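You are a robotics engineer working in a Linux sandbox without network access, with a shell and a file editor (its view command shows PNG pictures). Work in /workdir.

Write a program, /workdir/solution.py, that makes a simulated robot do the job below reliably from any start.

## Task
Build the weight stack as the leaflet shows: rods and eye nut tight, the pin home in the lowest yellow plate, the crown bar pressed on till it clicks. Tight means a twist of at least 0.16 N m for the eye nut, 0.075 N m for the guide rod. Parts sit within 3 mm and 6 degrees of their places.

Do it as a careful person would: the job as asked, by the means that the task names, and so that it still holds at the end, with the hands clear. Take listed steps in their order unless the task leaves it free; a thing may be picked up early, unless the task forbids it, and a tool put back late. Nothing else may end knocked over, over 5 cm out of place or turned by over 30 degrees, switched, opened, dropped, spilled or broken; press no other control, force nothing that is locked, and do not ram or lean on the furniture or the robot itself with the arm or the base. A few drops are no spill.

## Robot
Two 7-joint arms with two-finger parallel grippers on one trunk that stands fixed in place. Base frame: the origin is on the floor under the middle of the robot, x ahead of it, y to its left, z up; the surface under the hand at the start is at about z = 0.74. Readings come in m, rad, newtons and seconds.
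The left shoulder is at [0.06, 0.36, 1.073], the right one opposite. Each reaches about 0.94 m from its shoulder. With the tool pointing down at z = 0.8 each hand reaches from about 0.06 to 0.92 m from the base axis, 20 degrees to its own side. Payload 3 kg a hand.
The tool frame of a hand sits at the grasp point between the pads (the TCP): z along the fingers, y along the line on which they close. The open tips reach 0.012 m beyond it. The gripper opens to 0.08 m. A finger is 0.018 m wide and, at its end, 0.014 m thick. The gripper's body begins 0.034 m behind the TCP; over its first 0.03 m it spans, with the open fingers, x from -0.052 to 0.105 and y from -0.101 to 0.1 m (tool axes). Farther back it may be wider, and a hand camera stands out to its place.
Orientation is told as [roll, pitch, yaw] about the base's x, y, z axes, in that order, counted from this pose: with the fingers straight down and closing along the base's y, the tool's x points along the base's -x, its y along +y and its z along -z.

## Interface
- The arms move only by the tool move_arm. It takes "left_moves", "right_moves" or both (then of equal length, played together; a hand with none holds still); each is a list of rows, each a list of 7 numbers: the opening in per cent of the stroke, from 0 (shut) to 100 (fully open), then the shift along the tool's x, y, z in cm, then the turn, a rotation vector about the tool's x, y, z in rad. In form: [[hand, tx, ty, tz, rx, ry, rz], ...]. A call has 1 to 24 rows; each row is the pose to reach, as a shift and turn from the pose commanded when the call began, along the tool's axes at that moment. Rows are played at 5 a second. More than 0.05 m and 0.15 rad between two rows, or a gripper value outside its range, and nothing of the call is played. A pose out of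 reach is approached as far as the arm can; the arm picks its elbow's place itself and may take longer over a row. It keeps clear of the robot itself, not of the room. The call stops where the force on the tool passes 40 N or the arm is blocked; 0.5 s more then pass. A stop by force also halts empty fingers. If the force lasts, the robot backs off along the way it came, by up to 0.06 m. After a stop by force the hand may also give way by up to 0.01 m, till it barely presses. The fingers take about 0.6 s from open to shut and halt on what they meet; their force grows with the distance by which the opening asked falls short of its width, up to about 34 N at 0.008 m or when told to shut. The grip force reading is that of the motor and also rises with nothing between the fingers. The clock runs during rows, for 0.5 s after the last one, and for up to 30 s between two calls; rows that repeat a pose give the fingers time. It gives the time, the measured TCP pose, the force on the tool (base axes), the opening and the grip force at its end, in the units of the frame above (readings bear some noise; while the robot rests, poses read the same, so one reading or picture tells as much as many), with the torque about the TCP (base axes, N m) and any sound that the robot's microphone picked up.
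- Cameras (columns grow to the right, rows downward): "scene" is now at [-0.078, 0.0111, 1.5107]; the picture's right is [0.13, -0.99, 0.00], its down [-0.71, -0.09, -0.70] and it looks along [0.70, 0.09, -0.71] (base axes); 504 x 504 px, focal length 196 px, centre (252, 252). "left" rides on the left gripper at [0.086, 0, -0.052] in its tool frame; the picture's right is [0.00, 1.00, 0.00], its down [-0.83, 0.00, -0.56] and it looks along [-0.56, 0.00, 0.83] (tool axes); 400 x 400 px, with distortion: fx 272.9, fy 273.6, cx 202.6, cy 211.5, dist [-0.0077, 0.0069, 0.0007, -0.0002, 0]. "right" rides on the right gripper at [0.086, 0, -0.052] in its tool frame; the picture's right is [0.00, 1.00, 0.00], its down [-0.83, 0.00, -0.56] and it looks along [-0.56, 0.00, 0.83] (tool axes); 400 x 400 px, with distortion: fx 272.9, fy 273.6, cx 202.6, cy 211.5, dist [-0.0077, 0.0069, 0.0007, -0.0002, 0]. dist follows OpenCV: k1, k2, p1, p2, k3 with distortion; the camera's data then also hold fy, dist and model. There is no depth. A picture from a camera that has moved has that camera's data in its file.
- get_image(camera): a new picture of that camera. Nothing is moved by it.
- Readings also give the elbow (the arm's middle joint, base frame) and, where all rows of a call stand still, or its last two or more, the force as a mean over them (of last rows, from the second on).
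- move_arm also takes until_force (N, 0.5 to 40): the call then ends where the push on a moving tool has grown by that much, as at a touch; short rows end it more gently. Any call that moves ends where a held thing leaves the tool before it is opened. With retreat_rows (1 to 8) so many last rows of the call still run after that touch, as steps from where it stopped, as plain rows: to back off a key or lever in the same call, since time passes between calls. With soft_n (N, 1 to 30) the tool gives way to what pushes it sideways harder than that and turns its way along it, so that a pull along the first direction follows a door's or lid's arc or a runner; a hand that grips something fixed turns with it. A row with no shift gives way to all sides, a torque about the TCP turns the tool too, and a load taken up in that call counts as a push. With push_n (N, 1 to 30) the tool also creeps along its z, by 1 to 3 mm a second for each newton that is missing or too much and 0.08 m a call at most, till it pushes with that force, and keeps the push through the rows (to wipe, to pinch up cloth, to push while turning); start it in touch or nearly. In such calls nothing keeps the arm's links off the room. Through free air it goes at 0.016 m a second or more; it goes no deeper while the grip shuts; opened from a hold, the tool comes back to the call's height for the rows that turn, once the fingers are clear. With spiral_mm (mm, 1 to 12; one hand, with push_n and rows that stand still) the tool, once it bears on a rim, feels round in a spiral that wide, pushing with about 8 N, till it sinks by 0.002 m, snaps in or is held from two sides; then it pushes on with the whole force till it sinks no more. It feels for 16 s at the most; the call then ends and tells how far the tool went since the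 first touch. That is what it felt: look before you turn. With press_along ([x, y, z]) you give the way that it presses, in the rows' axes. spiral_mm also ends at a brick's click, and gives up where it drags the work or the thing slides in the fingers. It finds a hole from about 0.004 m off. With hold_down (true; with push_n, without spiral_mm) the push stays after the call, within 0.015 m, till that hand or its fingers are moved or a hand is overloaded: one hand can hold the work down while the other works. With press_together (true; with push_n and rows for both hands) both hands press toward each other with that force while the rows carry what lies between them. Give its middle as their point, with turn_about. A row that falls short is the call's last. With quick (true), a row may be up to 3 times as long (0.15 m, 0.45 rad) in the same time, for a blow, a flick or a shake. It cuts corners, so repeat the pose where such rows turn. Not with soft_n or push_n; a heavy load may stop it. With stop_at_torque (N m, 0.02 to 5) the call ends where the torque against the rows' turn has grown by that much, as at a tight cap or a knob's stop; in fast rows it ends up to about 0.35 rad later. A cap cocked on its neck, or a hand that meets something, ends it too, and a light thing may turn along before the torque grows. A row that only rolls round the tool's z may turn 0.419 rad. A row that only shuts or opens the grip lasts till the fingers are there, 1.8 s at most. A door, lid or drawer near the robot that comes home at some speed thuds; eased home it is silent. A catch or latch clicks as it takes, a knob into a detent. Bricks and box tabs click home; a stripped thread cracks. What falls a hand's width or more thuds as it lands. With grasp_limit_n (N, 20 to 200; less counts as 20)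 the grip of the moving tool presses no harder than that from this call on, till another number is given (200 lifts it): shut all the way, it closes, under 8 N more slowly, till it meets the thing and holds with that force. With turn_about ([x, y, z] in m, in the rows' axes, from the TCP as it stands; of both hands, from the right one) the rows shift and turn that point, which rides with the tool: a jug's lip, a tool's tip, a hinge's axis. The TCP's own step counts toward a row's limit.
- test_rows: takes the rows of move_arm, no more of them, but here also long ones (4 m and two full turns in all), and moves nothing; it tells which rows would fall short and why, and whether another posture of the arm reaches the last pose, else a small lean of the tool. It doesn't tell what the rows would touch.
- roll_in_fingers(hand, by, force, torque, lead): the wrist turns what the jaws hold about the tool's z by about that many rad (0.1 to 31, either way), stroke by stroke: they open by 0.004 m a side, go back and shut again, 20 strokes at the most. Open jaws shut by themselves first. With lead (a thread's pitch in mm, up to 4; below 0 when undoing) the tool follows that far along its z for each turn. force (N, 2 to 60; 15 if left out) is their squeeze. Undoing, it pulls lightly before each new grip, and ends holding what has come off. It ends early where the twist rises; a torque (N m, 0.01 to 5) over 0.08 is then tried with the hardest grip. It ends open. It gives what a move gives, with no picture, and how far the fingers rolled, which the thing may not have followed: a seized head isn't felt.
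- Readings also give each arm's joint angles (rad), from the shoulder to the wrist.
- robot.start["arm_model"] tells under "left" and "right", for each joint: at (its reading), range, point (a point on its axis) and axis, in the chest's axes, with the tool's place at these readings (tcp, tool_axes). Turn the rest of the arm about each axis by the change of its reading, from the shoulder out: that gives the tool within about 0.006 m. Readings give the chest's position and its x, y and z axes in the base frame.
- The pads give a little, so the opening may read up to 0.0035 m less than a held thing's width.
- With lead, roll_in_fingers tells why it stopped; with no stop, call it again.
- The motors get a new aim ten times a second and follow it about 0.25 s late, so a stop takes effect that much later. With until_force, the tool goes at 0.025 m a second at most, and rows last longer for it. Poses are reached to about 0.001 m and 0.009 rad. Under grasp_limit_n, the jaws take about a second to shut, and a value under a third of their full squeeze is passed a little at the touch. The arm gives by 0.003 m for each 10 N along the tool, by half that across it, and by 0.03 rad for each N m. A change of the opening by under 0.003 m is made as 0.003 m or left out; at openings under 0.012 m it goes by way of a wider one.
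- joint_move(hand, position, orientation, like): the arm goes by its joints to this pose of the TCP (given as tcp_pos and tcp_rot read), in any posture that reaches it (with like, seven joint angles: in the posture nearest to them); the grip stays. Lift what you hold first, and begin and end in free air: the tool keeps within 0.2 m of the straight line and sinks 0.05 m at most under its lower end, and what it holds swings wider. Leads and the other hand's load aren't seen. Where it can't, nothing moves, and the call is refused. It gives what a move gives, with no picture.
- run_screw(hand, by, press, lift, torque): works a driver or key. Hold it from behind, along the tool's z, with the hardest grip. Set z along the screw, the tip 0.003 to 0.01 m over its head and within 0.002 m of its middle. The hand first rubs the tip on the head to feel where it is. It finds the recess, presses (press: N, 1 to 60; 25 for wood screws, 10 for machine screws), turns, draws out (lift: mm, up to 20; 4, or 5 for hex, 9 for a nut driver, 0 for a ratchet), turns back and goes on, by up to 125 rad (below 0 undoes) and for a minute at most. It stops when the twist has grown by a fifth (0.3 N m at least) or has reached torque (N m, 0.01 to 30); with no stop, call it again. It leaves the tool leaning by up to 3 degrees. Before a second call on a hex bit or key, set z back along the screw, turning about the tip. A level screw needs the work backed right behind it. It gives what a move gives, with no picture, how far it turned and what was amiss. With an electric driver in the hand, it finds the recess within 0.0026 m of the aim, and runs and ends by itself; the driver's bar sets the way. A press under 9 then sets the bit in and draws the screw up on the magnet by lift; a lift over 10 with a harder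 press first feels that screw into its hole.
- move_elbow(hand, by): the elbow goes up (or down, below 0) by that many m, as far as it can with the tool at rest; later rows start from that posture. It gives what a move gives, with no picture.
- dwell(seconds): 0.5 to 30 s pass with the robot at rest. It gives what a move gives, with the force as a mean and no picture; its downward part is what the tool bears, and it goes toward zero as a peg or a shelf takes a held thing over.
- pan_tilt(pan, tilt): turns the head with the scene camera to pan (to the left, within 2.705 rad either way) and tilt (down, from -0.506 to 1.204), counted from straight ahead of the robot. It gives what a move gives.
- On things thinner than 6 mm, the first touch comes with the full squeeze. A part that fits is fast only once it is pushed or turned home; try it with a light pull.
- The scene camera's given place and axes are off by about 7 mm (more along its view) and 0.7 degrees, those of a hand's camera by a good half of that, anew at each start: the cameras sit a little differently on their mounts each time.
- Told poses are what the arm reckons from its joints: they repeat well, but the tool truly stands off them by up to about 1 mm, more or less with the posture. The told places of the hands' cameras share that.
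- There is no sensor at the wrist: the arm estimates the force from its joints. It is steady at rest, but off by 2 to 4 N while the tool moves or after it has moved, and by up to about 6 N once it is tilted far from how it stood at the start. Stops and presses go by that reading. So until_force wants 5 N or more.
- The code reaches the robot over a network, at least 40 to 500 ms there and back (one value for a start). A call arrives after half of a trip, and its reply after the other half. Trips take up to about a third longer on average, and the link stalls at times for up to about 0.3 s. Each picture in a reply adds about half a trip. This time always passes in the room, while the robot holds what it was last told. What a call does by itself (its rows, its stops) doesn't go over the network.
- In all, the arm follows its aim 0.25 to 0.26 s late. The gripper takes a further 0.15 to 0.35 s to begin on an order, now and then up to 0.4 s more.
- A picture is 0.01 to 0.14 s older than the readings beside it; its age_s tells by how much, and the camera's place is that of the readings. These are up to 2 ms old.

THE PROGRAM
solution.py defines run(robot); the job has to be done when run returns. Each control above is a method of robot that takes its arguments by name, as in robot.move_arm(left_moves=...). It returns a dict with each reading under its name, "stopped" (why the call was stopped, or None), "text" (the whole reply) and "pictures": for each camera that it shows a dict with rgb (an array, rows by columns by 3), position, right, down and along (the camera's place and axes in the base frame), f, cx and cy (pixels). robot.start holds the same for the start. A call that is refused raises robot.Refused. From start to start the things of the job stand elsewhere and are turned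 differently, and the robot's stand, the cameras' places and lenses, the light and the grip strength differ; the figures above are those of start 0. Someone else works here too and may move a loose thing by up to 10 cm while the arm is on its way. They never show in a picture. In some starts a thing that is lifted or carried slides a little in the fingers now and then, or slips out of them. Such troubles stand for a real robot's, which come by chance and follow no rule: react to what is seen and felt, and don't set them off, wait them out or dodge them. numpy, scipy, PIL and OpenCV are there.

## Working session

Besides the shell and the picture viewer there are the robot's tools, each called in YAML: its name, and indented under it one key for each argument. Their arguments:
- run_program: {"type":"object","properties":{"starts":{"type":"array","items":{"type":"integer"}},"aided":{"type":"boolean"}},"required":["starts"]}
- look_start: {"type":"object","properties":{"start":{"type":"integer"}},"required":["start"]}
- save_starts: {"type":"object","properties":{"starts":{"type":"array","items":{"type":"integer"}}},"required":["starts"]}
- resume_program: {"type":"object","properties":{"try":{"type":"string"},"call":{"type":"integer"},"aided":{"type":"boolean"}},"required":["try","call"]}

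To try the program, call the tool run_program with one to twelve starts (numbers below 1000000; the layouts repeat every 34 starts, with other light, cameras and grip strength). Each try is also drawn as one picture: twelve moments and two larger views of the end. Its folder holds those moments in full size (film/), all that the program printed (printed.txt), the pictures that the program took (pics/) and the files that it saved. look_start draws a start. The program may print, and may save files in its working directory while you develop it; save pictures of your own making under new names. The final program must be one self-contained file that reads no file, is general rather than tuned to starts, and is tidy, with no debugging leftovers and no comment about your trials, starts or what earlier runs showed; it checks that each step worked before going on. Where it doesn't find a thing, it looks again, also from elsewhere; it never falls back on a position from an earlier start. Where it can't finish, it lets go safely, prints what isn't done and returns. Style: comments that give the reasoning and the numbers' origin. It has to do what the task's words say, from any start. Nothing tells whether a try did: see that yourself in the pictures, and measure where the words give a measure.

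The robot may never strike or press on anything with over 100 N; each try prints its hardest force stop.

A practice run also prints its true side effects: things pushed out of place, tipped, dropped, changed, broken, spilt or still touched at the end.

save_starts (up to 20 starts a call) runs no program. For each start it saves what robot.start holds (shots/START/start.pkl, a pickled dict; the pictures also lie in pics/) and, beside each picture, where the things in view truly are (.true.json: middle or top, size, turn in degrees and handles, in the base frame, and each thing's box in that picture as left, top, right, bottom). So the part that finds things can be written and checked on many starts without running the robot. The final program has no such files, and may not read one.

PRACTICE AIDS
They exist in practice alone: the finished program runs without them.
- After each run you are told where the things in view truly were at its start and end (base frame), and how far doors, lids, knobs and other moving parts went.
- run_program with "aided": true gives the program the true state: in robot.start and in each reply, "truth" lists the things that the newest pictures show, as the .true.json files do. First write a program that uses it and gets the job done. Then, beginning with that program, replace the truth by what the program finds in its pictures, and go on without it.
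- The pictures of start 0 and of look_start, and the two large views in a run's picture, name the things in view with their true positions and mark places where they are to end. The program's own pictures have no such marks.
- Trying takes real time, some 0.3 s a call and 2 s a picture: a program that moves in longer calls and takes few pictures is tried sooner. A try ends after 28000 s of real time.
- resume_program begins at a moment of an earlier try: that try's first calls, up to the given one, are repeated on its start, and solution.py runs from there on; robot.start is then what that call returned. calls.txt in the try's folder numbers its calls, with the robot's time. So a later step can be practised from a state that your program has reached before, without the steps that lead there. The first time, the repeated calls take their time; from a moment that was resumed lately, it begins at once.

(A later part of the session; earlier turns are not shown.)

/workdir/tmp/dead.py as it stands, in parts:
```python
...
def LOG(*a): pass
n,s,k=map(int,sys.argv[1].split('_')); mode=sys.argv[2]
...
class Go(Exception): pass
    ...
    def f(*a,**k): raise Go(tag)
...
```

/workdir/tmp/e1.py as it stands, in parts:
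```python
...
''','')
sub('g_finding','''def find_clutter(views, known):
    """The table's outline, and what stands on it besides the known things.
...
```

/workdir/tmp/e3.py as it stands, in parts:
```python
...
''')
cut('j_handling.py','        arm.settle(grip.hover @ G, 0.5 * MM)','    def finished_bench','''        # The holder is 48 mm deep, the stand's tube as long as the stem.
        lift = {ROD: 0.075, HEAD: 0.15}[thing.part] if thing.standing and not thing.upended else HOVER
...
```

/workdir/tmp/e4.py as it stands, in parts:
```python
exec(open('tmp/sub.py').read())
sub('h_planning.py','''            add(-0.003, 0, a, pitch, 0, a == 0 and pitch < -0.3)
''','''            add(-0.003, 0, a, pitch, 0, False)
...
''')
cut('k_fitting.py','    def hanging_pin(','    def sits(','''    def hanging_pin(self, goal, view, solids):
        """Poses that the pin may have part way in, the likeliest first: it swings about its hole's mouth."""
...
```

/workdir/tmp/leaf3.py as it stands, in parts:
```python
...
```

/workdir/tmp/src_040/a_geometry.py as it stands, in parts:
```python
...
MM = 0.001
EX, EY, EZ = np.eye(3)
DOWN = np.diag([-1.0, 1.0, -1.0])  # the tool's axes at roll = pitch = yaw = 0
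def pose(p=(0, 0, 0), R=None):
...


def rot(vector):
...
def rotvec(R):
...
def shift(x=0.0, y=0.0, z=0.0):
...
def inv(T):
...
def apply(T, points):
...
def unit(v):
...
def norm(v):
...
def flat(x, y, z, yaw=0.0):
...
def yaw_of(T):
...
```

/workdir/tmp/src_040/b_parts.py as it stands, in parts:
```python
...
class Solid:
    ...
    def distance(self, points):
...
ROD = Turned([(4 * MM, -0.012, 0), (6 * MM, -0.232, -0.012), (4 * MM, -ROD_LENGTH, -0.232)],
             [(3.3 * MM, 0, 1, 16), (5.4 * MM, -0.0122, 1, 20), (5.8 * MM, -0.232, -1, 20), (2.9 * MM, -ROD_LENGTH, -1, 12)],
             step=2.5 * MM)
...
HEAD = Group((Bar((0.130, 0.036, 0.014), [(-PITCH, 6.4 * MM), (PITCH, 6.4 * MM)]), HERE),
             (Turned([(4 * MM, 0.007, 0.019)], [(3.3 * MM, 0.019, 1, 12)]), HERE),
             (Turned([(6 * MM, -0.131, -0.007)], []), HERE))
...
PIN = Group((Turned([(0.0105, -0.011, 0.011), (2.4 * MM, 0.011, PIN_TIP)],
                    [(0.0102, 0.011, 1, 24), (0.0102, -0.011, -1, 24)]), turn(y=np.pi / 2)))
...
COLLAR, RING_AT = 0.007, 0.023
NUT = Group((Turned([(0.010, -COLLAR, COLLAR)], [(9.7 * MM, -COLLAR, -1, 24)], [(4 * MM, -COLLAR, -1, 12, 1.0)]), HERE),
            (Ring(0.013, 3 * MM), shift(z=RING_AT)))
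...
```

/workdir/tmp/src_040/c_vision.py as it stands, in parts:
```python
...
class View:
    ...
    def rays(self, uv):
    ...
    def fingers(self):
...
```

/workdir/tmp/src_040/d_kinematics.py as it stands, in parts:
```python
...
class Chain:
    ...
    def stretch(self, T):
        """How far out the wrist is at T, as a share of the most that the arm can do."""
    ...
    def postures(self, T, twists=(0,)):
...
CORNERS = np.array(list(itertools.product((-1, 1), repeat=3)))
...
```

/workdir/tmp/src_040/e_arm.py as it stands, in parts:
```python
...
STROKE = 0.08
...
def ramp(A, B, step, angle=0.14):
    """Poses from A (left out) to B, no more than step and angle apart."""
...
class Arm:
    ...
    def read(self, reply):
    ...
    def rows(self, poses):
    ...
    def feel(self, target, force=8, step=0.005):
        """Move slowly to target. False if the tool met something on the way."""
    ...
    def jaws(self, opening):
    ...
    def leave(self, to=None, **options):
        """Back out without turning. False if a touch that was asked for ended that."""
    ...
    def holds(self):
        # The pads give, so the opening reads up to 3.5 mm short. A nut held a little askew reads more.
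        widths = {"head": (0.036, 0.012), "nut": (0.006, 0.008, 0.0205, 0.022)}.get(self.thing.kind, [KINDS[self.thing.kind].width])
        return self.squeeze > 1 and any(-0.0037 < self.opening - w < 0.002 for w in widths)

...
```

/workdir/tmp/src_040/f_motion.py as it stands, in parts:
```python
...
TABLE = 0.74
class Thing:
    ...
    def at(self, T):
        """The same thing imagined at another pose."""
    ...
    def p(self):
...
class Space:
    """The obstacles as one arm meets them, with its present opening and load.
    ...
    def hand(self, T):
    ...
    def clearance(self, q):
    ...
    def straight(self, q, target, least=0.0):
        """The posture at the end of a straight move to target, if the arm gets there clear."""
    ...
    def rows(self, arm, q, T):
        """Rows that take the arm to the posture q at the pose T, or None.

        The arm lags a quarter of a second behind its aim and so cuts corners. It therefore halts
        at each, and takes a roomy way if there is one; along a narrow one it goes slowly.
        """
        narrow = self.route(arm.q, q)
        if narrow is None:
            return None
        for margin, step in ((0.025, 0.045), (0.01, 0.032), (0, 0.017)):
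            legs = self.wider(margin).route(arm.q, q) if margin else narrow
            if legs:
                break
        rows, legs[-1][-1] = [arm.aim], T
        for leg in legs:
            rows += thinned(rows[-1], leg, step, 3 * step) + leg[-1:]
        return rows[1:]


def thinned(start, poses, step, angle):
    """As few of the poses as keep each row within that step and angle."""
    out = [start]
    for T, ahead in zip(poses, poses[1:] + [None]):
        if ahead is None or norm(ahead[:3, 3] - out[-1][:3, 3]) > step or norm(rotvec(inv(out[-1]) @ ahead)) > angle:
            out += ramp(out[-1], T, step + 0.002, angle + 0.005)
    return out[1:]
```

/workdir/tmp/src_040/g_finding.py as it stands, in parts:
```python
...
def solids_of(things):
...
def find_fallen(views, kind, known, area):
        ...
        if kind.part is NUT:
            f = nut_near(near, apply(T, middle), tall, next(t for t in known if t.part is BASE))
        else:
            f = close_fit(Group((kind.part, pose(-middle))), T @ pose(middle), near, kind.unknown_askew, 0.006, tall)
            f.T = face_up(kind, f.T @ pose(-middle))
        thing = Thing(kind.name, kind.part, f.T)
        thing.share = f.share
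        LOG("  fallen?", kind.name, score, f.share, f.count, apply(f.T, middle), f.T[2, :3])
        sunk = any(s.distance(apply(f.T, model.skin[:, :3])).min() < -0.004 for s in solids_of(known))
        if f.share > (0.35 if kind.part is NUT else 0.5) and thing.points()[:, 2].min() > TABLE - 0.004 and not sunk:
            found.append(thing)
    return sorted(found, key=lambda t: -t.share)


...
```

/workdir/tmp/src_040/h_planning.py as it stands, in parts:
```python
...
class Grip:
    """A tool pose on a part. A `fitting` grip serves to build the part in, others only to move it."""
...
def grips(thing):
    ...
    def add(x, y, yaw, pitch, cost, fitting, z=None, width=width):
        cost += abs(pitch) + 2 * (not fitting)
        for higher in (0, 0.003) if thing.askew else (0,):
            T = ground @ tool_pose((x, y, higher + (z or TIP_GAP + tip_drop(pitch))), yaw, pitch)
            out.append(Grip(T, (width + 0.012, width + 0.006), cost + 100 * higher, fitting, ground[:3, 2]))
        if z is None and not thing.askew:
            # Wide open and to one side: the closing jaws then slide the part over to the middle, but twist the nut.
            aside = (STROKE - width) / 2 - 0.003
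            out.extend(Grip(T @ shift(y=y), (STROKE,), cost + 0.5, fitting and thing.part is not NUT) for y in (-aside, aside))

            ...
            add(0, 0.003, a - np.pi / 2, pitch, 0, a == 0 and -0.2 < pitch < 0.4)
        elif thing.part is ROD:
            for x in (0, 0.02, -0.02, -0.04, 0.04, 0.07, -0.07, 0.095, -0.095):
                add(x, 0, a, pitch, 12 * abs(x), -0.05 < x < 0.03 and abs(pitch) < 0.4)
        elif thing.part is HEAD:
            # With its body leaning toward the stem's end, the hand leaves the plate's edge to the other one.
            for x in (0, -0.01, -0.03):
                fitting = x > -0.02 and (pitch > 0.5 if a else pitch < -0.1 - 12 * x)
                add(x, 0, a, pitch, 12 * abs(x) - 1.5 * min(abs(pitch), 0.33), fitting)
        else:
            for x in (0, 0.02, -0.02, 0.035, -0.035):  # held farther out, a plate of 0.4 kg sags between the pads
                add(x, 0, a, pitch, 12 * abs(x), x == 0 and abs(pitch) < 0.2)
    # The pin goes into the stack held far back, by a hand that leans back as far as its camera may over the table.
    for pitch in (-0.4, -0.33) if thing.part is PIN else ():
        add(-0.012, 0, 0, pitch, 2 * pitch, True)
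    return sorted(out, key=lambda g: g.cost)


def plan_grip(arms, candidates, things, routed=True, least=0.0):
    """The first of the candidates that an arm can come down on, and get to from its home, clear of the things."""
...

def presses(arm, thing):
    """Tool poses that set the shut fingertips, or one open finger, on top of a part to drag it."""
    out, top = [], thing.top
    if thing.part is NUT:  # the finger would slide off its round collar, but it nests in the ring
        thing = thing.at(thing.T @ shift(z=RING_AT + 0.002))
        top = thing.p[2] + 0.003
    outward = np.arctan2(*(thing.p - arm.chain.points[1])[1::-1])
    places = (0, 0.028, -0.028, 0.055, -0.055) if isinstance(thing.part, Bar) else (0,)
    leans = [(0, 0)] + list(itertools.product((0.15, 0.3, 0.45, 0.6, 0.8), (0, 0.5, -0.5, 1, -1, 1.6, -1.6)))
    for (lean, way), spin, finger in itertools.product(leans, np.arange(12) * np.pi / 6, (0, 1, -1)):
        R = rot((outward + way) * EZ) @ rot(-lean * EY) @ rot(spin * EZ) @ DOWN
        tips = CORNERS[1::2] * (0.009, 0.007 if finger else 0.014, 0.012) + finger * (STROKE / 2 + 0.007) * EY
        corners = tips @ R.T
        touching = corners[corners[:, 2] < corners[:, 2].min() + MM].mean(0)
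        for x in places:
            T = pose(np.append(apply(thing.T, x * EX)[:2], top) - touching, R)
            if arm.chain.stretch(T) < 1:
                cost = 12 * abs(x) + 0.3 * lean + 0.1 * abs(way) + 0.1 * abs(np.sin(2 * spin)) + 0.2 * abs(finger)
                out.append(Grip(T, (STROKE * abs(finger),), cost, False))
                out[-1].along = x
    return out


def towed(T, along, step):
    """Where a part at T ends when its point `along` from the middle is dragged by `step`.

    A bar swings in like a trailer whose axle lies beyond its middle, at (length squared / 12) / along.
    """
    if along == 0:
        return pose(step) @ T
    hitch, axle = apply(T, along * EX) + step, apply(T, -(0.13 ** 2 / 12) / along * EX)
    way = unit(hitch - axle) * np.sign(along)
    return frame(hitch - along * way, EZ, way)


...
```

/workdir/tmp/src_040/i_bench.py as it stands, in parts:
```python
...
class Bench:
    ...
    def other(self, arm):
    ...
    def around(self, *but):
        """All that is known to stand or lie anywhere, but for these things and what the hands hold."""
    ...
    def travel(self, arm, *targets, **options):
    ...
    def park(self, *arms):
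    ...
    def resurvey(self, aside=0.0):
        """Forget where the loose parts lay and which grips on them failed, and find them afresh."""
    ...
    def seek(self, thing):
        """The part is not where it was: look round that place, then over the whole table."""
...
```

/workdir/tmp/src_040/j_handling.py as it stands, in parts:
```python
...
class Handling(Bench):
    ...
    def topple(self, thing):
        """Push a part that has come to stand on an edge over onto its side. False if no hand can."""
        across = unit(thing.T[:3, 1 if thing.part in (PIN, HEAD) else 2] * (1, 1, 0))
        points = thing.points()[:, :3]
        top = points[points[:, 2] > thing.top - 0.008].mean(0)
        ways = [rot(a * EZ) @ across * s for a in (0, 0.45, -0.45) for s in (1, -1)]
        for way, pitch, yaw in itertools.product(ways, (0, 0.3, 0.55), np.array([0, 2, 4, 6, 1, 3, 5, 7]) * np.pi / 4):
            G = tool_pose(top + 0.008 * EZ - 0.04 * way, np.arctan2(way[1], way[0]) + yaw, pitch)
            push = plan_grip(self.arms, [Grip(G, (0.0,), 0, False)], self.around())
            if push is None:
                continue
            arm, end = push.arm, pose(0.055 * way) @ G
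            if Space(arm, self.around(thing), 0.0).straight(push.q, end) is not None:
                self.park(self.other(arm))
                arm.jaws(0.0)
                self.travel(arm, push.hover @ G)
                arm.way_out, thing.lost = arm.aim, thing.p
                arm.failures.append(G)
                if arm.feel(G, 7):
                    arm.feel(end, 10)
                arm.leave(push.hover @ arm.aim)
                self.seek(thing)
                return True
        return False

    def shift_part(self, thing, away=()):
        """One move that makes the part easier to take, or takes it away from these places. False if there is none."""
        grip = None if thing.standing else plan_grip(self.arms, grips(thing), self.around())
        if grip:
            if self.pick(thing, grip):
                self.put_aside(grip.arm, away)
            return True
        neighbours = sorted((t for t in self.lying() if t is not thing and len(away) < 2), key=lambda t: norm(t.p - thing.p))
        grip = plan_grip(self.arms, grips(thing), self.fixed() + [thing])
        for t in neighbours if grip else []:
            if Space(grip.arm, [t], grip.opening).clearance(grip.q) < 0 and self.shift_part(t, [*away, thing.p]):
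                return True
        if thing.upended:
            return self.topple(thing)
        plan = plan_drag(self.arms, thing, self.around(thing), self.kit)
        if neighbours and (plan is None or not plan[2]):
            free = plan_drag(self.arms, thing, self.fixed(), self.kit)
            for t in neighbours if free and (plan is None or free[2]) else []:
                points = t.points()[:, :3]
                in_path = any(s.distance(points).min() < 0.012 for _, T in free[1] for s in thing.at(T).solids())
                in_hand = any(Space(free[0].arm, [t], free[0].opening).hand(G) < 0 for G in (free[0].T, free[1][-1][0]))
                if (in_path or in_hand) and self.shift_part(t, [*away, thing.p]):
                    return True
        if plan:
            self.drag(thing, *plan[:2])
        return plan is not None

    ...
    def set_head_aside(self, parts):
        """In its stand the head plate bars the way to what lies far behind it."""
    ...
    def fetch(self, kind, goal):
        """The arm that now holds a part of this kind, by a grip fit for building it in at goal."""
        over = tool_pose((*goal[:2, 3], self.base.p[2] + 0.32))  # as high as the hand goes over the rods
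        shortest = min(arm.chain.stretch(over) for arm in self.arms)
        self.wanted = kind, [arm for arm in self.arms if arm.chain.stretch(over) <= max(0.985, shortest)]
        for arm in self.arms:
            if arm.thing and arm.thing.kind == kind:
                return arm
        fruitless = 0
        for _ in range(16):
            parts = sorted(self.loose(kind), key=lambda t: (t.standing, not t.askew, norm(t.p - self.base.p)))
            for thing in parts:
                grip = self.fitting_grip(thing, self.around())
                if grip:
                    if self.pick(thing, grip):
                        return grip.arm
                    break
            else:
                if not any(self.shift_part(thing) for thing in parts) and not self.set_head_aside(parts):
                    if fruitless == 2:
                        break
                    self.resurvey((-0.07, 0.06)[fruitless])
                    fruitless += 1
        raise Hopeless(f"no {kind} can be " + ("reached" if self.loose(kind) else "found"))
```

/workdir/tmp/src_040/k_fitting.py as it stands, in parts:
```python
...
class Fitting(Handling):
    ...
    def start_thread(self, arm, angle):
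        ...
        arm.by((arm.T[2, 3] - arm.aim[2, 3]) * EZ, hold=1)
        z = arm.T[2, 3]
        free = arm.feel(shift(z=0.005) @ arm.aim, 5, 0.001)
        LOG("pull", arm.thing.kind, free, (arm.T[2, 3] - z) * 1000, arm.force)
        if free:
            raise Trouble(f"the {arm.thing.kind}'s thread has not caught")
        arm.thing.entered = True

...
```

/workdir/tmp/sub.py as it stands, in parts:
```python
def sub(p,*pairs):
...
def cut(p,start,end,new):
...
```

```bash
cd /workdir; cat tmp/sub.py; sed -i "s/'\/workdir\/src\/'+\([a-z]*\)/'\/workdir\/src\/'+\1.removesuffix('.py')+'.py'/g; s/src\/{\([a-z]*\)}'/src\/{\1.removesuffix(\".py\")}.py'/g" tmp/sub.py; cat >> tmp/e1.py <<'E'
cut('c_vision','    def rays(self, uv):','    def fingers(self):','')
E
python3 tmp/e1.py; sed -n 50,60p src/c_vision.py
export OMP_NUM_THREADS=1; python3 tmp/leaf3.py 0 > tmp/d1.txt & python3 tmp/leaf3.py 1 > tmp/d2.txt; wait; cat tmp/d1.txt tmp/d2.txt
```

```text
def sub(p,*pairs):
    p='/workdir/src/'+p if '/' not in p else p; s=open(p).read()
    for a,b in zip(pairs[::2],pairs[1::2]):
        assert s.count(a)==1,(p,a,s.count(a)); s=s.replace(a,b)
    open(p,'w').write(s)
def cut(p,start,end,new):
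    p='/workdir/src/'+p if '/' not in p else p; s=open(p).read(); assert s.count(start)==1,(p,start,s.count(start))
    a=s.index(start); b=s.index(end,a+1) if end else len(s); open(p,'w').write(s[:a]+new+s[b:])
        img = self.img if img is None else img
        points = uv.reshape(-1, 2).astype(np.float32)
        rows = np.pad(points, ((0, -len(points) % 256), (0, 0))).reshape(-1, 256, 2)
        out = cv2.remap(img, rows, None, cv2.INTER_LINEAR, borderMode=cv2.BORDER_REPLICATE)
        return out.reshape(-1, *img.shape[2:])[:len(points)].reshape(uv.shape[:-1] + img.shape[2:])

    def fingers(self):
        return [s.moved(self.tool) for s in finger_solids(self.opening)]

    def sees(self, points, solids=()):
        seen = self.inside(self.project(points), 4)
038_0  L[x0.25 y-0.24..0.19] 5 6 [0.    0.003 0.   ]
038_13  L[x0.23 y-0.20..0.24] 5 6 [0. 0. 0.]
038_21  L[x0.23 y-0.19..0.25] 3 4 [0. 0. 0.]
038_30  L[x0.23 y-0.23..0.20] 3 4 [0. 0. 0.]
038_4  L[x0.24 y-0.23..0.20] 5 6 [-0.     0.003  0.   ]
038_7  L[x0.24 y-0.19..0.24] 2 3 [0.    0.003 0.   ]
039_1  L[x0.23 y-0.18..0.26] 3 4 [-0.  0.  0.]
039_12  L[x0.23 y-0.20..0.23] 5 6 [0.    0.006 0.   ]
039_17  L[x0.25 y-0.21..0.22] 5 6 [-0.     0.003  0.   ]
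039_29  L[x0.24 y-0.21..0.22] 3 4 [0.    0.006 0.   ]
039_32  L[x0.24 y-0.19..0.24] 5 6 [0.    0.006 0.   ]
039_5  L[x0.25 y-0.22..0.22] 3 4 [-0.  0.  0.]
040_43  L[x0.23 y-0.22..0.21] 5 6 [-0.     0.006  0.   ]
040_50  L[x0.24 y-0.22..0.21] 5 6 [-0.     0.003  0.   ]
040_53  L[x0.25 y-0.23..0.20] 5 6 [-0.     0.003  0.   ]
040_57  L[x0.24 y-0.23..0.20] 3 4 [-0.     0.003  0.   ]
040_59  L[x0.23 y-0.18..0.26] 5 6 [0. 0. 0.]
040_61  L[x0.24 y-0.22..0.22] 5 6 [0.    0.006 0.   ]
038_10  L[x0.25 y-0.20..0.23] 5 6 [-0.     0.003  0.   ]
038_2  L[x0.20 y-0.25..0.19] 3 4 [-0.     0.006  0.   ]
038_22  L[x0.24 y-0.20..0.24] 5 6 [0. 0. 0.]
038_31  L[x0.24 y-0.21..0.22] 5 6 [0. 0. 0.]
038_6  L[x0.24 y-0.22..0.22] 5 6 [0. 0. 0.]
038_8  L[x0.24 y-0.22..0.22] 5 6 [0.    0.003 0.   ]
039_11  L[x0.24 y-0.25..0.18] 3 4 [0.    0.003 0.   ]
039_14  L[x0.23 y-0.22..0.21] 5 6 [0.    0.003 0.   ]
039_24  L[x0.24 y-0.20..0.23] 5 6 [0. 0. 0.]
039_3  L[x0.23 y-0.25..0.18] 3 4 [-0.  0.  0.]
039_33  L[x0.23 y-0.23..0.21] 3 4 [0. 0. 0.]
039_9  L[x0.24 y-0.21..0.21] 5 6 [-0.     0.006  0.   ]
040_49  L[x0.25 y-0.21..0.22] r[x0.40 y0.26..0.33] 4 6 [0. 0. 0.]
040_52  L[x0.24 y-0.20..0.24] 5 6 [-0.     0.003  0.   ]
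040_54  L[x0.24 y-0.20..0.24] 5 6 [0. 0. 0.]
040_58  L[x0.24 y-0.20..0.23] 5 6 [0. 0. 0.]
040_60  L[x0.22 y-0.25..0.19] 5 6 [0.    0.003 0.   ]
040_62  L[x0.23 y-0.24..0.20] 5 6 [0.    0.006 0.   ]
```

```bash
cd /workdir; cat > tmp/e2.py <<'E'
exec(open('tmp/sub.py').read())
# slower near the table
cut('f_motion','def thinned(start, poses, step, angle):','','''def thinned(start, poses, step):
    """As few of the poses as keep each row within that step, and within 3 rad for each metre of it.

    Down among the things on the table a row is 20 mm at most, so that a knock on something unseen stays light.
    """
    out = [start]
    for T, ahead in zip(poses, poses[1:] + [None]):
        most = step if T[2, 3] > TABLE + 0.17 else min(step, 0.02)
        if ahead is None or norm(ahead[:3, 3] - out[-1][:3, 3]) > most or norm(rotvec(inv(out[-1]) @ ahead)) > 3 * step:
            out += ramp(out[-1], T, most + 0.002, 3 * step + 0.005)
    return out[1:]
''')
sub('f_motion','thinned(rows[-1], leg, step, 3 * step)','thinned(rows[-1], leg, step)')
# pin and head grips
sub('h_planning','''        if z is None and not thing.askew:
            # Wide open and to one side: the closing jaws then slide the part over to the middle, but twist the nut.
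''','''        if z is None and not thing.askew and not (thing.part is PIN and fitting):
            # Wide open and to one side: the closing jaws then slide the part over to the middle.
            # They twist the nut in doing so, and would spin away a pin that they meet at its knob's end.
''','''                add(x, 0, a, pitch, 12 * abs(x) - 1.5 * min(abs(pitch), 0.33), fitting)
''','''                add(x, 0, a, pitch, 12 * abs(x) - 1.5 * min(abs(pitch), 0.33), fitting)
            for y in (0.022, -0.022, 0.036, -0.036):  # or by the plate, which stands on its edge
                add(0.032, y, a + np.pi / 2, pitch, 12 * abs(y), False, 0.013, 0.014)
''')
cut('h_planning','def presses(arm, thing):','def towed(','''def fingertip_grips(arm, p):
    """Tool poses, upright or leaning, that put the shut fingertips or one open finger on the point p."""
    outward, out = np.arctan2(*(p - arm.chain.points[1])[1::-1]), []
    leans = [(0, 0)] + list(itertools.product((0.15, 0.3, 0.45, 0.6, 0.8, 0.95), (0, 0.5, -0.5, 1, -1, 1.6, -1.6)))
    for (lean, way), spin, finger in itertools.product(leans, np.arange(12) * np.pi / 6, (0, 1, -1)):
        R = rot((outward + way) * EZ) @ rot(-lean * EY) @ rot(spin * EZ) @ DOWN
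        tips = CORNERS[1::2] * (0.009, 0.007 if finger else 0.014, 0.012) + finger * (STROKE / 2 + 0.007) * EY
        corners = tips @ R.T
        T = pose(p - corners[corners[:, 2] < corners[:, 2].min() + MM].mean(0), R)
        if arm.chain.stretch(T) < 1:
            cost = 0.3 * lean + 0.1 * abs(way) + 0.1 * abs(np.sin(2 * spin)) + 0.2 * abs(finger)
            out.append(Grip(T, (STROKE * abs(finger),), cost, False))
    return out


def presses(arm, thing):
    """Tool poses that set a fingertip on top of a part to drag it."""
    out, top = [], thing.top
    if thing.part is NUT:  # the finger would slide off its round collar, but it nests in the ring
        thing = thing.at(thing.T @ shift(z=RING_AT + 0.002))
        top = thing.p[2] + 0.003
    for x in (0, 0.028, -0.028, 0.055, -0.055) if isinstance(thing.part, Bar) else (0,):
        for press in fingertip_grips(arm, np.append(apply(thing.T, x * EX)[:2], top)):
            press.cost, press.along = press.cost + 12 * abs(x), x
            out.append(press)
    return out


def plan_push(arms, thing, things):
    """Where a fingertip starts to push a part that stands on an edge over, and where it ends."""
    across = unit(thing.T[:3, 1 if thing.part in (PIN, HEAD) else 2] * (1, 1, 0))
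    points = thing.points()[:, :3]
    top = np.append(points[points[:, 2] > thing.top - 0.008].mean(0)[:2], thing.top - 0.007)
    ways = [rot(a * EZ) @ across * s for a in (0, 0.45, -0.45) for s in (1, -1)]
    spaces = {arm: Space(arm, things + [arm.mate]) for arm in arms}
    for arm, touch in sorted(((arm, g) for arm in arms for g in fingertip_grips(arm, top)), key=lambda c: c[1].cost):
        space = spaces[arm]
        space.opening = touch.openings[0]
        if space.hand(touch.T) < 0 or not any(space.clearance(q) >= 0 for q in arm.chain.postures(touch.T)):
            continue
        for way, run_up in itertools.product(ways, (0.028, 0.04)):
            start, end = pose(-run_up * way) @ touch.T, pose(0.01 * way) @ touch.T
            push = plan_grip([arm], [Grip(start, touch.openings, 0, False)], things + [thing])
            if push and space.straight(push.q, end) is not None and space.hand(push.hover @ end) >= 0:
                return push, end
    return None, None


''')
cut('j_handling','        across = unit(thing.T[:3, 1 if','    def shift_part','''        push, end = plan_push(self.arms, thing, self.around(thing))
        if push is None:
            return False
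        arm = push.arm
        arm.failures.append(push.T)  # should the part not fall, the next try is another one
        self.park(self.other(arm))
        arm.jaws(push.opening)
        self.travel(arm, push.hover @ push.T)
        LOG("topple", thing.kind, arm.side, thing.p, end[:3, 3] - push.T[:3, 3], push.opening, end[:3, 2])
        arm.way_out, thing.lost = arm.aim, thing.p
        if arm.feel(push.T, 7):
            arm.feel(end, 10)
        arm.leave(push.hover @ arm.aim)
        self.seek(thing)
        return True

''')
sub('e_arm','{"head": (0.036, 0.012),','{"head": (0.036, 0.014, 0.012),')
sub('j_handling','''                if not any(self.shift_part(thing) for thing in parts) and not self.set_head_aside(parts):
                    if fruitless == 2:
                        break
                    self.resurvey((-0.07, 0.06)[fruitless])
                    fruitless += 1
''','''                if any(self.shift_part(thing) for thing in parts) or self.set_head_aside(parts):
                    fruitless = 0
                elif fruitless == 2:
                    break
                else:
                    self.resurvey((-0.07, 0.06)[fruitless])
                    fruitless += 1
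''','for _ in range(16):\n            parts','for _ in range(20):\n            parts')
sub('g_finding','''        sunk = any(s.distance(apply(f.T, model.skin[:, :3])).min() < -0.004 for s in solids_of(known))
        if f.share > (0.35 if kind.part is NUT else 0.5) and thing.points()[:, 2].min() > TABLE - 0.004 and not sunk:
            found.append(thing)
''','''        points = thing.points()
        gap = min((s.distance(points[:, :3]) - points[:, 3]).min() for s in solids_of(known))
        if gap > 0.006 and kind.part not in (NUT, ROD, HEAD) and not thing.upended:  # nothing props it up
            thing.T = flat(*f.T[:2, 3], TABLE + kind.height, yaw_of(f.T))
        if f.share > (0.35 if kind.part is NUT else 0.5) and points[:, 2].min() > TABLE - 0.004 and gap > -0.005:
            found.append(thing)
''')
sub('k_fitting','''        z = arm.T[2, 3]
        free = arm.feel(shift(z=0.005) @ arm.aim, 5, 0.001)
        LOG("pull", arm.thing.kind, free, (arm.T[2, 3] - z) * 1000, arm.force)
        if free:
''','''        if arm.feel(shift(z=0.005) @ arm.aim, 5, 0.001):
''')
E
python3 tmp/e2.py; export OMP_NUM_THREADS=1; (timeout 550 python3 tmp/dead.py 40_61_20 rim x > tmp/d1.txt 2>&1 &  timeout 550 python3 tmp/dead.py 40_58_20 rim x > tmp/d2.txt 2>&1; wait); cat tmp/d1.txt tmp/d2.txt | grep -v '^.\{6\} *$'
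```

```text
 0.20 t t t t t t t t t t t t t t t t t t t t t t t 
 0.16 # # # # t t t t t t t t t t t t t t t # # # X 
 0.12 # # # # t t t t t t t t t t t t t t t # # # # 
 0.08 t t t t t t t t t t t t t t t t t t t t t X # 
 0.04 t t t t t t t t t # # # # # t t t t t t t t # 
-0.00 t t t t t t t t t # # # # # t t t t t t t t # 
-0.04 t t t t t t t t t # # # # # t t t t t t t t # 
['40_61_20', 'rim', 'x'] [0.61 0.06 0.75] 2 of 127 cpu 85
 0.20 t t t t t t t t t t t X t t t t t t t t X t t 
 0.16 # # # # t t t t t t t t t t t t t t t # # # X 
 0.12 # # # # t t t t t t t t t t t t t t t # # # # 
 0.08 t t t t t t t t t t t t X t t t t t t t t X # 
 0.04 t t t t t t t t t # # # # # t t t t t t t t # 
-0.00 t t t t t t t t t # # # # # t t t t t t t t # 
-0.04 t t t t t t t t t # # # # # t t t t t t t t # 
['40_58_20', 'rim', 'x'] [0.66 0.06 0.75] 5 of 127 cpu 94
```

```bash
cd /workdir; ls; wc -l src/*; cat tw.sh; cat mk.sh; cat final.py
```

```text
__pycache__
dbg.py
dev.py
exp1.py
exp2.py
exp3.py
exp4.py
exp5.py
exp6.py
exp7.py
exp8.py
exp9.py
final.py
fix0.pkl
geo0.py
geo1.py
geo2.py
geo3.py
geo4.py
geo5.py
geo6.py
h0.py
lg.sh
mk.sh
mkexp.sh
mont.py
pics
runs
shots
show.py
sim.py
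solution.py
src
start0
tmp
tools.py
tw.sh
twin.py
w0.py
    85 src/a_geometry.py
   222 src/b_parts.py
   243 src/c_vision.py
   137 src/d_kinematics.py
   209 src/e_arm.py
   189 src/f_motion.py
   416 src/g_finding.py
   230 src/h_planning.py
   315 src/i_bench.py
   267 src/j_handling.py
   213 src/k_fitting.py
   474 src/l_steps.py
  3000 total
#!/bin/bash
# tw.sh SEED SLIP worlds... -> tmp/tw/WORLD_SEED.txt
export OMP_NUM_THREADS=1 OPENBLAS_NUM_THREADS=1; cd /workdir; mkdir -p tmp/tw; S=$1; P=$2; shift; shift
printf '%s\n' "$@" | xargs -P ${J:-2} -I{} sh -c "timeout 1500 nice python3 twin.py {} $S $P > tmp/tw/{}_$S.txt 2>&1"
#!/bin/bash
# ./mk.sh [run checkpoint [stop]]  -> dev solution.py
cd /workdir; R=None
if [ -n "$1" ] && [ "$1" != "-" ]; then F=$(ls -d /workdir/runs/$1*/ck$(printf %02d $2).pkl); R="'$F'"; python3 -c "import pickle;d=pickle.load(open('$F','rb'));print('try','$F'.split('/')[3],'call',d['call'],'step',d['step'])"; fi
(cat src/*.py dbg.py; echo "RESUME=$R"; echo "STOP=${3:-99}"; cat extra.py 2>/dev/null) > solution.py; python3 -m py_compile solution.py
"""src/*.py without the LOG statements -> solution.py (or the given file)"""
import ast,glob,sys,re
src='\n\n'.join(open(f).read().strip('\n')+'\n' for f in sorted(glob.glob('/workdir/src/*.py')))
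drop=set()
for n in ast.walk(ast.parse(src)):
    if isinstance(n,ast.Expr) and isinstance(n.value,ast.Call) and getattr(n.value.func,'id','')=='LOG': drop|=set(range(n.lineno,n.end_lineno+1))
out='\n'.join(l for i,l in enumerate(src.split('\n'),1) if i not in drop)
tree=ast.parse(out); assert 'LOG' not in out
for f in ast.walk(tree):
    if isinstance(f,ast.FunctionDef):
        names=[n for n in ast.walk(f) if isinstance(n,ast.Name)]
        un={n.id for n in names if isinstance(n.ctx,ast.Store)}|{a.arg for a in f.args.args}
        un-={n.id for n in names if isinstance(n.ctx,ast.Load)}|{'_','self'}
        if un: print('unused in',f.name,un)
words=re.findall(r'\w+',out)
for n in ast.walk(tree):
    ids=[n.name] if isinstance(n,(ast.FunctionDef,ast.ClassDef)) else [n.attr] if isinstance(n,ast.Attribute) and isinstance(n.ctx,ast.Store) else [n.id] if isinstance(n,ast.Name) and n.id.isupper() else [a.asname or a.name for a in n.names] if isinstance(n,(ast.Import,ast.ImportFrom)) else []
    for i in ids:
        if words.count(i)<2 and i not in('run',): print('once only:',i)
print('lines',out.count('\n'),'longest',max(map(len,out.split('\n'))),'over 120:',sum(len(l)>120 for l in out.split('\n')))
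open(sys.argv[1] if len(sys.argv)>1 else '/workdir/solution.py','w').write(out)
```

```bash
cd /workdir; (BIG=.8 nohup ./tw.sh 2 .08 38_21 38_30 37_20 38_6 38_0 38_2 38_4 38_7 38_8 38_10 38_13 38_22 38_31 37_11 37_14 37_15 37_16 37_18 37_19 37_23 37_25 37_26 37_27 37_28 39_1 39_3 39_5 39_9 39_12 39_17 39_24 39_29 39_32 39_33 > tmp/tw.log 2>&1 &); cat src/a_geometry.py src/b_parts.py
```

```text
import contextlib
import copy
import functools
import heapq
import itertools

import cv2
import numpy as np
from scipy.spatial.transform import Rotation

# ----------------------------------------------------------------------------------------------
# Poses are 4 x 4 matrices. Lengths are metres, angles radians.
# ----------------------------------------------------------------------------------------------
MM = 0.001
EX, EY, EZ = np.eye(3)
DOWN = np.diag([-1.0, 1.0, -1.0])  # the tool's axes at roll = pitch = yaw = 0


def pose(p=(0, 0, 0), R=None):
    T = np.eye(4)
    T[:3, 3] = p
    if R is not None:
        T[:3, :3] = R
    return T


def rot(vector):
    return cv2.Rodrigues(np.array(vector, float))[0]


def rotvec(R):
    return Rotation.from_matrix(R[:3, :3]).as_rotvec()


def shift(x=0.0, y=0.0, z=0.0):
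    return pose((x, y, z))


def turn(x=0.0, y=0.0, z=0.0):
    return pose(R=rot((x, y, z)))


def inv(T):
    return pose(-T[:3, :3].T @ T[:3, 3], T[:3, :3].T)


def apply(T, points):
    return np.asarray(points, float) @ T[:3, :3].T + T[:3, 3]


def unit(v):
    v = np.asarray(v, float)
    return v / np.maximum(np.linalg.norm(v, axis=-1, keepdims=True), 1e-12)


def norm(v):
    return float(np.linalg.norm(v))


def wrap(angle, period=2 * np.pi):
    return (angle + period / 2) % period - period / 2


def flat(x, y, z, yaw=0.0):
    return pose((x, y, z), rot(yaw * EZ))


def yaw_of(T):
    return float(np.arctan2(T[1, 0], T[0, 0]))


def frame(p, z, x_hint):
    """The pose at p with the given z axis and its x axis as near to x_hint as may be."""
    z = unit(z)
    y = unit(np.cross(z, x_hint))
    return pose(p, np.column_stack([np.cross(y, z), y, z]))


def tool_pose(p, yaw=0.0, pitch=0.0, roll=0.0):
    return pose(p, rot(yaw * EZ) @ rot(pitch * EY) @ rot(roll * EX) @ DOWN)


def nudge(T, d):
    """T moved by d[:3] and turned by d[3:], both in its own axes."""
    return T @ pose(d[:3], rot(d[3:]))
# ----------------------------------------------------------------------------------------------
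# The parts. Sizes were measured by fitting these models to pictures from several sides.
# ----------------------------------------------------------------------------------------------
class Solid:
    """A convex box or cylinder (about its z) in a part's frame: hides edges, and is an obstacle."""

    def __init__(self, T, half, round_=False):
        self.T, self.half, self.round = T, np.array(half, float), round_

    def moved(self, T):
        return Solid(T @ self.T, self.half, self.round)

    def distance(self, points):
        q = np.abs(apply(inv(self.T), points))
        if self.round:
            d = np.stack([np.hypot(q[..., 0], q[..., 1]) - self.half[0], q[..., 2] - self.half[2]], -1)
        else:
            d = q - self.half
        return np.linalg.norm(np.maximum(d, 0), axis=-1) + np.minimum(d.max(-1), 0)

    def hides(self, eye, points, grow):
        """Whether the sight lines from eye to the points pass through the solid grown by `grow`."""
        back = inv(self.T)
        o = apply(back, eye)
        d = apply(back, points) - o
        d[np.abs(d) < 1e-9] = 1e-9
        half = self.half + grow
        a, b = (-half - o) / d, (half - o) / d
        near, far = np.minimum(a, b).max(-1), np.maximum(a, b).min(-1)
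        if self.round:
            A, B = (d[:, :2] ** 2).sum(-1), d[:, :2] @ o[:2]
            disc = B * B - A * (o[:2] @ o[:2] - half[0] ** 2)
            root = np.sqrt(np.maximum(disc, 0))
            near = np.maximum(near, (-B - root) / A)
            far = np.where(disc > 0, np.minimum(far, (-B + root) / A), -1)
        return (far > np.maximum(near, 0)) & (near < 1)


def box(size, centre=(0, 0, 0)):
    return Solid(pose(centre), np.array(size) / 2)


def cylinder(radius, z0, z1, x=0.0, y=0.0):
    return Solid(shift(x, y, (z0 + z1) / 2), (radius, radius, abs(z1 - z0) / 2), True)


# An edge list is an array of rows: point (3), tangent (3), weight.
def line(a, b, n, weight=1.0):
    a, b = np.array(a, float), np.array(b, float)
    t = (np.arange(n)[:, None] + 0.5) / n
    return np.hstack([a + (b - a) * t, np.tile(unit(b - a), (n, 1)), np.full((n, 1), weight)])


def circle(centre, radius, n, u=EX, v=EY, weight=1.0):
    a = (np.arange(n)[:, None] + 0.5) * 2 * np.pi / n
    return np.hstack([centre + radius * (np.cos(a) * u + np.sin(a) * v),
                      np.cos(a) * v - np.sin(a) * u, np.full((n, 1), weight)])


def box_edges(size, eye, step, weight=1.0):
    """Edges of the faces turned to the eye; a face seen nearly edge-on gives no clean second edge."""
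    half = np.array(size) / 2
    out = []
    for k in range(3):
        i, j = (k + 1) % 3, (k + 2) % 3
        for si, sj in itertools.product((-1, 1), repeat=2):
            a = np.zeros(3)
            a[i], a[j] = si * half[i], sj * half[j]
            sight = unit(eye - a)
            facing = np.array([si * sight[i], sj * sight[j]])
            if facing.max() > 0.1 and size[k] > 1.5 * step:
                e = np.eye(3)[k] * (half[k] - 1.5 * MM)
                out.append(line(a - e, a + e, int(size[k] / step), weight))
    return out


def outline(radius, z0, z1, eye, n, weight=1.0):
    """The two straight outline edges of a cylinder about z."""
    far = max(np.hypot(eye[0], eye[1]), radius * 1.01)
    mid, half = np.arctan2(eye[1], eye[0]), np.arccos(radius / far)
    sides = [radius * np.array([np.cos(a), np.sin(a), 0]) for a in (mid - half, mid + half)]
    return [line(s + z0 * EZ, s + z1 * EZ, n, weight) for s in sides]


def rim(radius, z, eye, n, side, weight=1.0):
    """The arc of a cylinder's end rim (side +1: its upper end) that lies on the outline."""
    c = circle(z * EZ, radius, n, weight=weight)
    wall_seen = (c[:, :2] * (eye[:2] - c[:, :2])).sum(-1) > 0
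    end_seen = side * (eye[2] - z) > 0
    return c[wall_seen != end_seen]


class Bar:
    """A flat bar with holes through it, x along its length; the origin is its middle."""

    def __init__(self, size, holes, cross_hole=None, step=5 * MM):
        self.size, self.holes, self.cross_hole, self.step = np.array(size), holes, cross_hole, step
        self.solids = [box(size)]

    def edges(self, eye):
        out = box_edges(self.size, eye, self.step)
        top = np.sign(eye[2]) * self.size[2] / 2
        if abs(eye[2]) - abs(top) > 0.2 * norm(eye):
            out += [circle((x, 0, top), r, 20) for x, r in self.holes]
        side = np.sign(eye[1]) * self.size[1] / 2
        if self.cross_hole and abs(eye[1]) - abs(side) > 0.4 * norm(eye):
            out.append(circle((0, side, 0), self.cross_hole, 12, EX, EZ))
        return np.vstack(out) if out else np.zeros((0, 7))


class Base(Bar):
    """The foot plate: x along the line of the rods, the yellow FRONT stripe on its -y side."""

    def edges(self, eye):
        y, z = STRIPE - self.size[1] / 2, self.size[2] / 2
        return np.vstack([super().edges(eye), line((-0.095, y, z), (0.095, y, z), 20)])


class Turned:
    """A part turned about its z, from (radius, z0, z1) steps, each end chamfered or not."""

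    def __init__(self, steps, rims, faces=(), step=3 * MM):
        self.steps, self.rims, self.faces, self.step = steps, rims, faces, step
        self.solids = [cylinder(*s) for s in steps]

    def edges(self, eye):
        out = []
        for radius, z0, z1 in self.steps:
            n = int(np.clip((z1 - z0) / self.step, 3, 30))
            out += outline(radius, z0 + 1.5 * MM, z1 - 1.5 * MM, eye, n)
        out += [rim(r, z, eye, n, side) for r, z, side, n in self.rims]
        out += [circle(z * EZ, r, n, weight=w) for r, z, side, n, w in self.faces
                if side * (eye[2] - z) > 0.2 * norm(eye - z * EZ)]
        return np.vstack(out)


PITCH = 45 * MM  # from the stack's middle to each guide rod
STRIPE = 5 * MM
BASE = Base((0.200, 0.110, 0.018), [(-PITCH, 4.2 * MM), (PITCH, 4.2 * MM)], step=8 * MM)
PLATE = Bar((0.130, 0.036, 0.012), [(-PITCH, 6.4 * MM), (0, 6.4 * MM), (PITCH, 6.4 * MM)], 3 * MM)
CROWN = Bar((0.140, 0.032, 0.012), [(-PITCH, 4.45 * MM), (0, 4.9 * MM), (PITCH, 4.45 * MM)])
# The rod's origin is its top: spigot, shaft, threaded stud.
ROD_LENGTH = 0.243
ROD = Turned([(4 * MM, -0.012, 0), (6 * MM, -0.232, -0.012), (4 * MM, -ROD_LENGTH, -0.232)],
             [(3.3 * MM, 0, 1, 16), (5.4 * MM, -0.0122, 1, 20), (5.8 * MM, -0.232, -1, 20), (2.9 * MM, -ROD_LENGTH, -1, 12)],
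             step=2.5 * MM)
ROD_TOP = Turned([(4 * MM, -0.012, 0), (6 * MM, -0.06, -0.012)], ROD.rims[:2], step=2 * MM)
BUFFER = Turned([(0.015, -0.007, 0.007)], [(0.0145, 0.0062, 1, 40), (0.0145, -0.0062, -1, 40)],
                [(6.4 * MM, 0.0066, 1, 20, 0.7), (6.4 * MM, -0.0066, -1, 20, 0.7)])


class Group:
    """Several of the shapes above, each at its place in one part's frame."""

    def __init__(self, *members):
        self.members = members
        self.solids = [s.moved(T) for shape, T in members for s in shape.solids]

    def edges(self, eye):
        out = []
        for shape, T in self.members:
            e = shape.edges(apply(inv(T), eye))
            out.append(np.hstack([apply(T, e[:, :3]), e[:, 3:6] @ T[:3, :3].T, e[:, 6:]]))
        return np.vstack(out)


class Ring:
    """A ring of round wire in its frame's x-z plane."""

    def __init__(self, radius, wire):
        self.radius, self.wire = radius, wire
        self.solids = []

    def edges(self, eye):
        c = circle(np.zeros(3), self.radius, 32, EX, EZ)
        c = c[c[:, 2] > -0.7 * self.radius]  # the foot of the ring runs into the collar
        aside = self.wire * unit(np.cross(c[:, 3:6], eye - c[:, :3]))
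        return np.vstack([np.hstack([c[:, :3] + s * aside, c[:, 3:]]) for s in (-1, 1)])


HERE = np.eye(4)
# The head plate's origin is the middle of its plate; the stud stands on it, the stem hangs from it.
HEAD = Group((Bar((0.130, 0.036, 0.014), [(-PITCH, 6.4 * MM), (PITCH, 6.4 * MM)]), HERE),
             (Turned([(4 * MM, 0.007, 0.019)], [(3.3 * MM, 0.019, 1, 12)]), HERE),
             (Turned([(6 * MM, -0.131, -0.007)], []), HERE))
# The two fixtures stand with their origins on the table.
STAND = Group((Turned([(0.0115, 0.02, 0.129)], []), HERE))
STAND.solids += [box((0.044, 0.044, 0.014), (0, 0, 0.007)), box((0.084, 0.024, 0.008), (0, 0, 0.004))]
HOLDER = Group((Bar((0.100, 0.036, 0.060), [(-0.030, 7 * MM), (0.030, 7 * MM)]), shift(z=0.03)))
HOLDER.solids.append(box((0.140, 0.024, 0.008), (0, 0, 0.004)))
RACKED = [shift(x=x, z=0.255) for x in (-0.030, 0.030)]  # where the rods stand in their holder
PERCHED = shift(z=0.136)  # where the head plate rests in its stand
# Tipped by 64.5 degrees it stands on one end and the tip of its stem, and a hand can let go of it.
TRIPOD = shift(z=0.0617) @ turn(y=np.radians(64.5))
FULL_STAND = Group((STAND, HERE), (HEAD, PERCHED))
FULL_HOLDER = Group((HOLDER, HERE), *[(ROD, T) for T in RACKED])
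# The leaflet is an A3 board that leans back by 31 degrees; its origin is the middle of its front edge.
LEAFLET = Group((Bar((0.31, 0.42, 0.002), [], step=8 * MM), turn(y=-np.radians(59)) @ shift(x=0.155)))
# The pin's frame is as it lies, like the bars': z up, x from the middle of its knob to its tip.
PIN_TIP = 0.051
PIN = Group((Turned([(0.0105, -0.011, 0.011), (2.4 * MM, 0.011, PIN_TIP)],
                    [(0.0102, 0.011, 1, 24), (0.0102, -0.011, -1, 24)]), turn(y=np.pi / 2)))
# The nut's origin is the middle of its collar, z toward the ring, y square to the ring's plane.
COLLAR, RING_AT = 0.007, 0.023
NUT = Group((Turned([(0.010, -COLLAR, COLLAR)], [(9.7 * MM, -COLLAR, -1, 24)], [(4 * MM, -COLLAR, -1, 12, 1.0)]), HERE),
            (Ring(0.013, 3 * MM), shift(z=RING_AT)))
# The polished ring is full of false edges; the collar alone tells better how the nut hangs.
NUT_COLLAR = Turned([(0.0102, -COLLAR, COLLAR)], [(9.9 * MM, -COLLAR, -1, 32)], [(9.9 * MM, COLLAR, 1, 32, 1.0)], 1.5 * MM)
NUT.bulk = NUT.solids + [box((0.032, 0.006, 0.032), (0, 0, RING_AT))]
# It stands on its collar, or lies on collar and ring, tipped by 104 degrees.
NUT_RESTS = [shift(z=COLLAR), shift(z=0.0114) @ turn(x=np.radians(104))]

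# Where the leaflet puts each part, in the base plate's frame.
ROD_PLACES = [shift(x, 0, 0.241) for x in (PITCH, -PITCH)]
LOW_BUFFERS = [shift(x, 0, 0.016) for x in (PITCH, -PITCH)]
COLOURS = ["red"] * 4 + ["yellow"] * 3 + ["green"] * 3
PLATE_PLACES = [shift(z=0.029 + 0.012 * k) for k in range(10)]
HEAD_PLACE = shift(z=0.150)
PIN_PLACE = PLATE_PLACES[COLOURS.index("yellow")] @ shift(y=-0.029) @ turn(z=np.pi / 2)
NUT_PLACE = shift(z=0.157 + COLLAR)
HIGH_BUFFERS = [shift(x, 0, 0.164) for x in (PITCH, -PITCH)]
CROWN_PLACE = shift(z=0.235)
```

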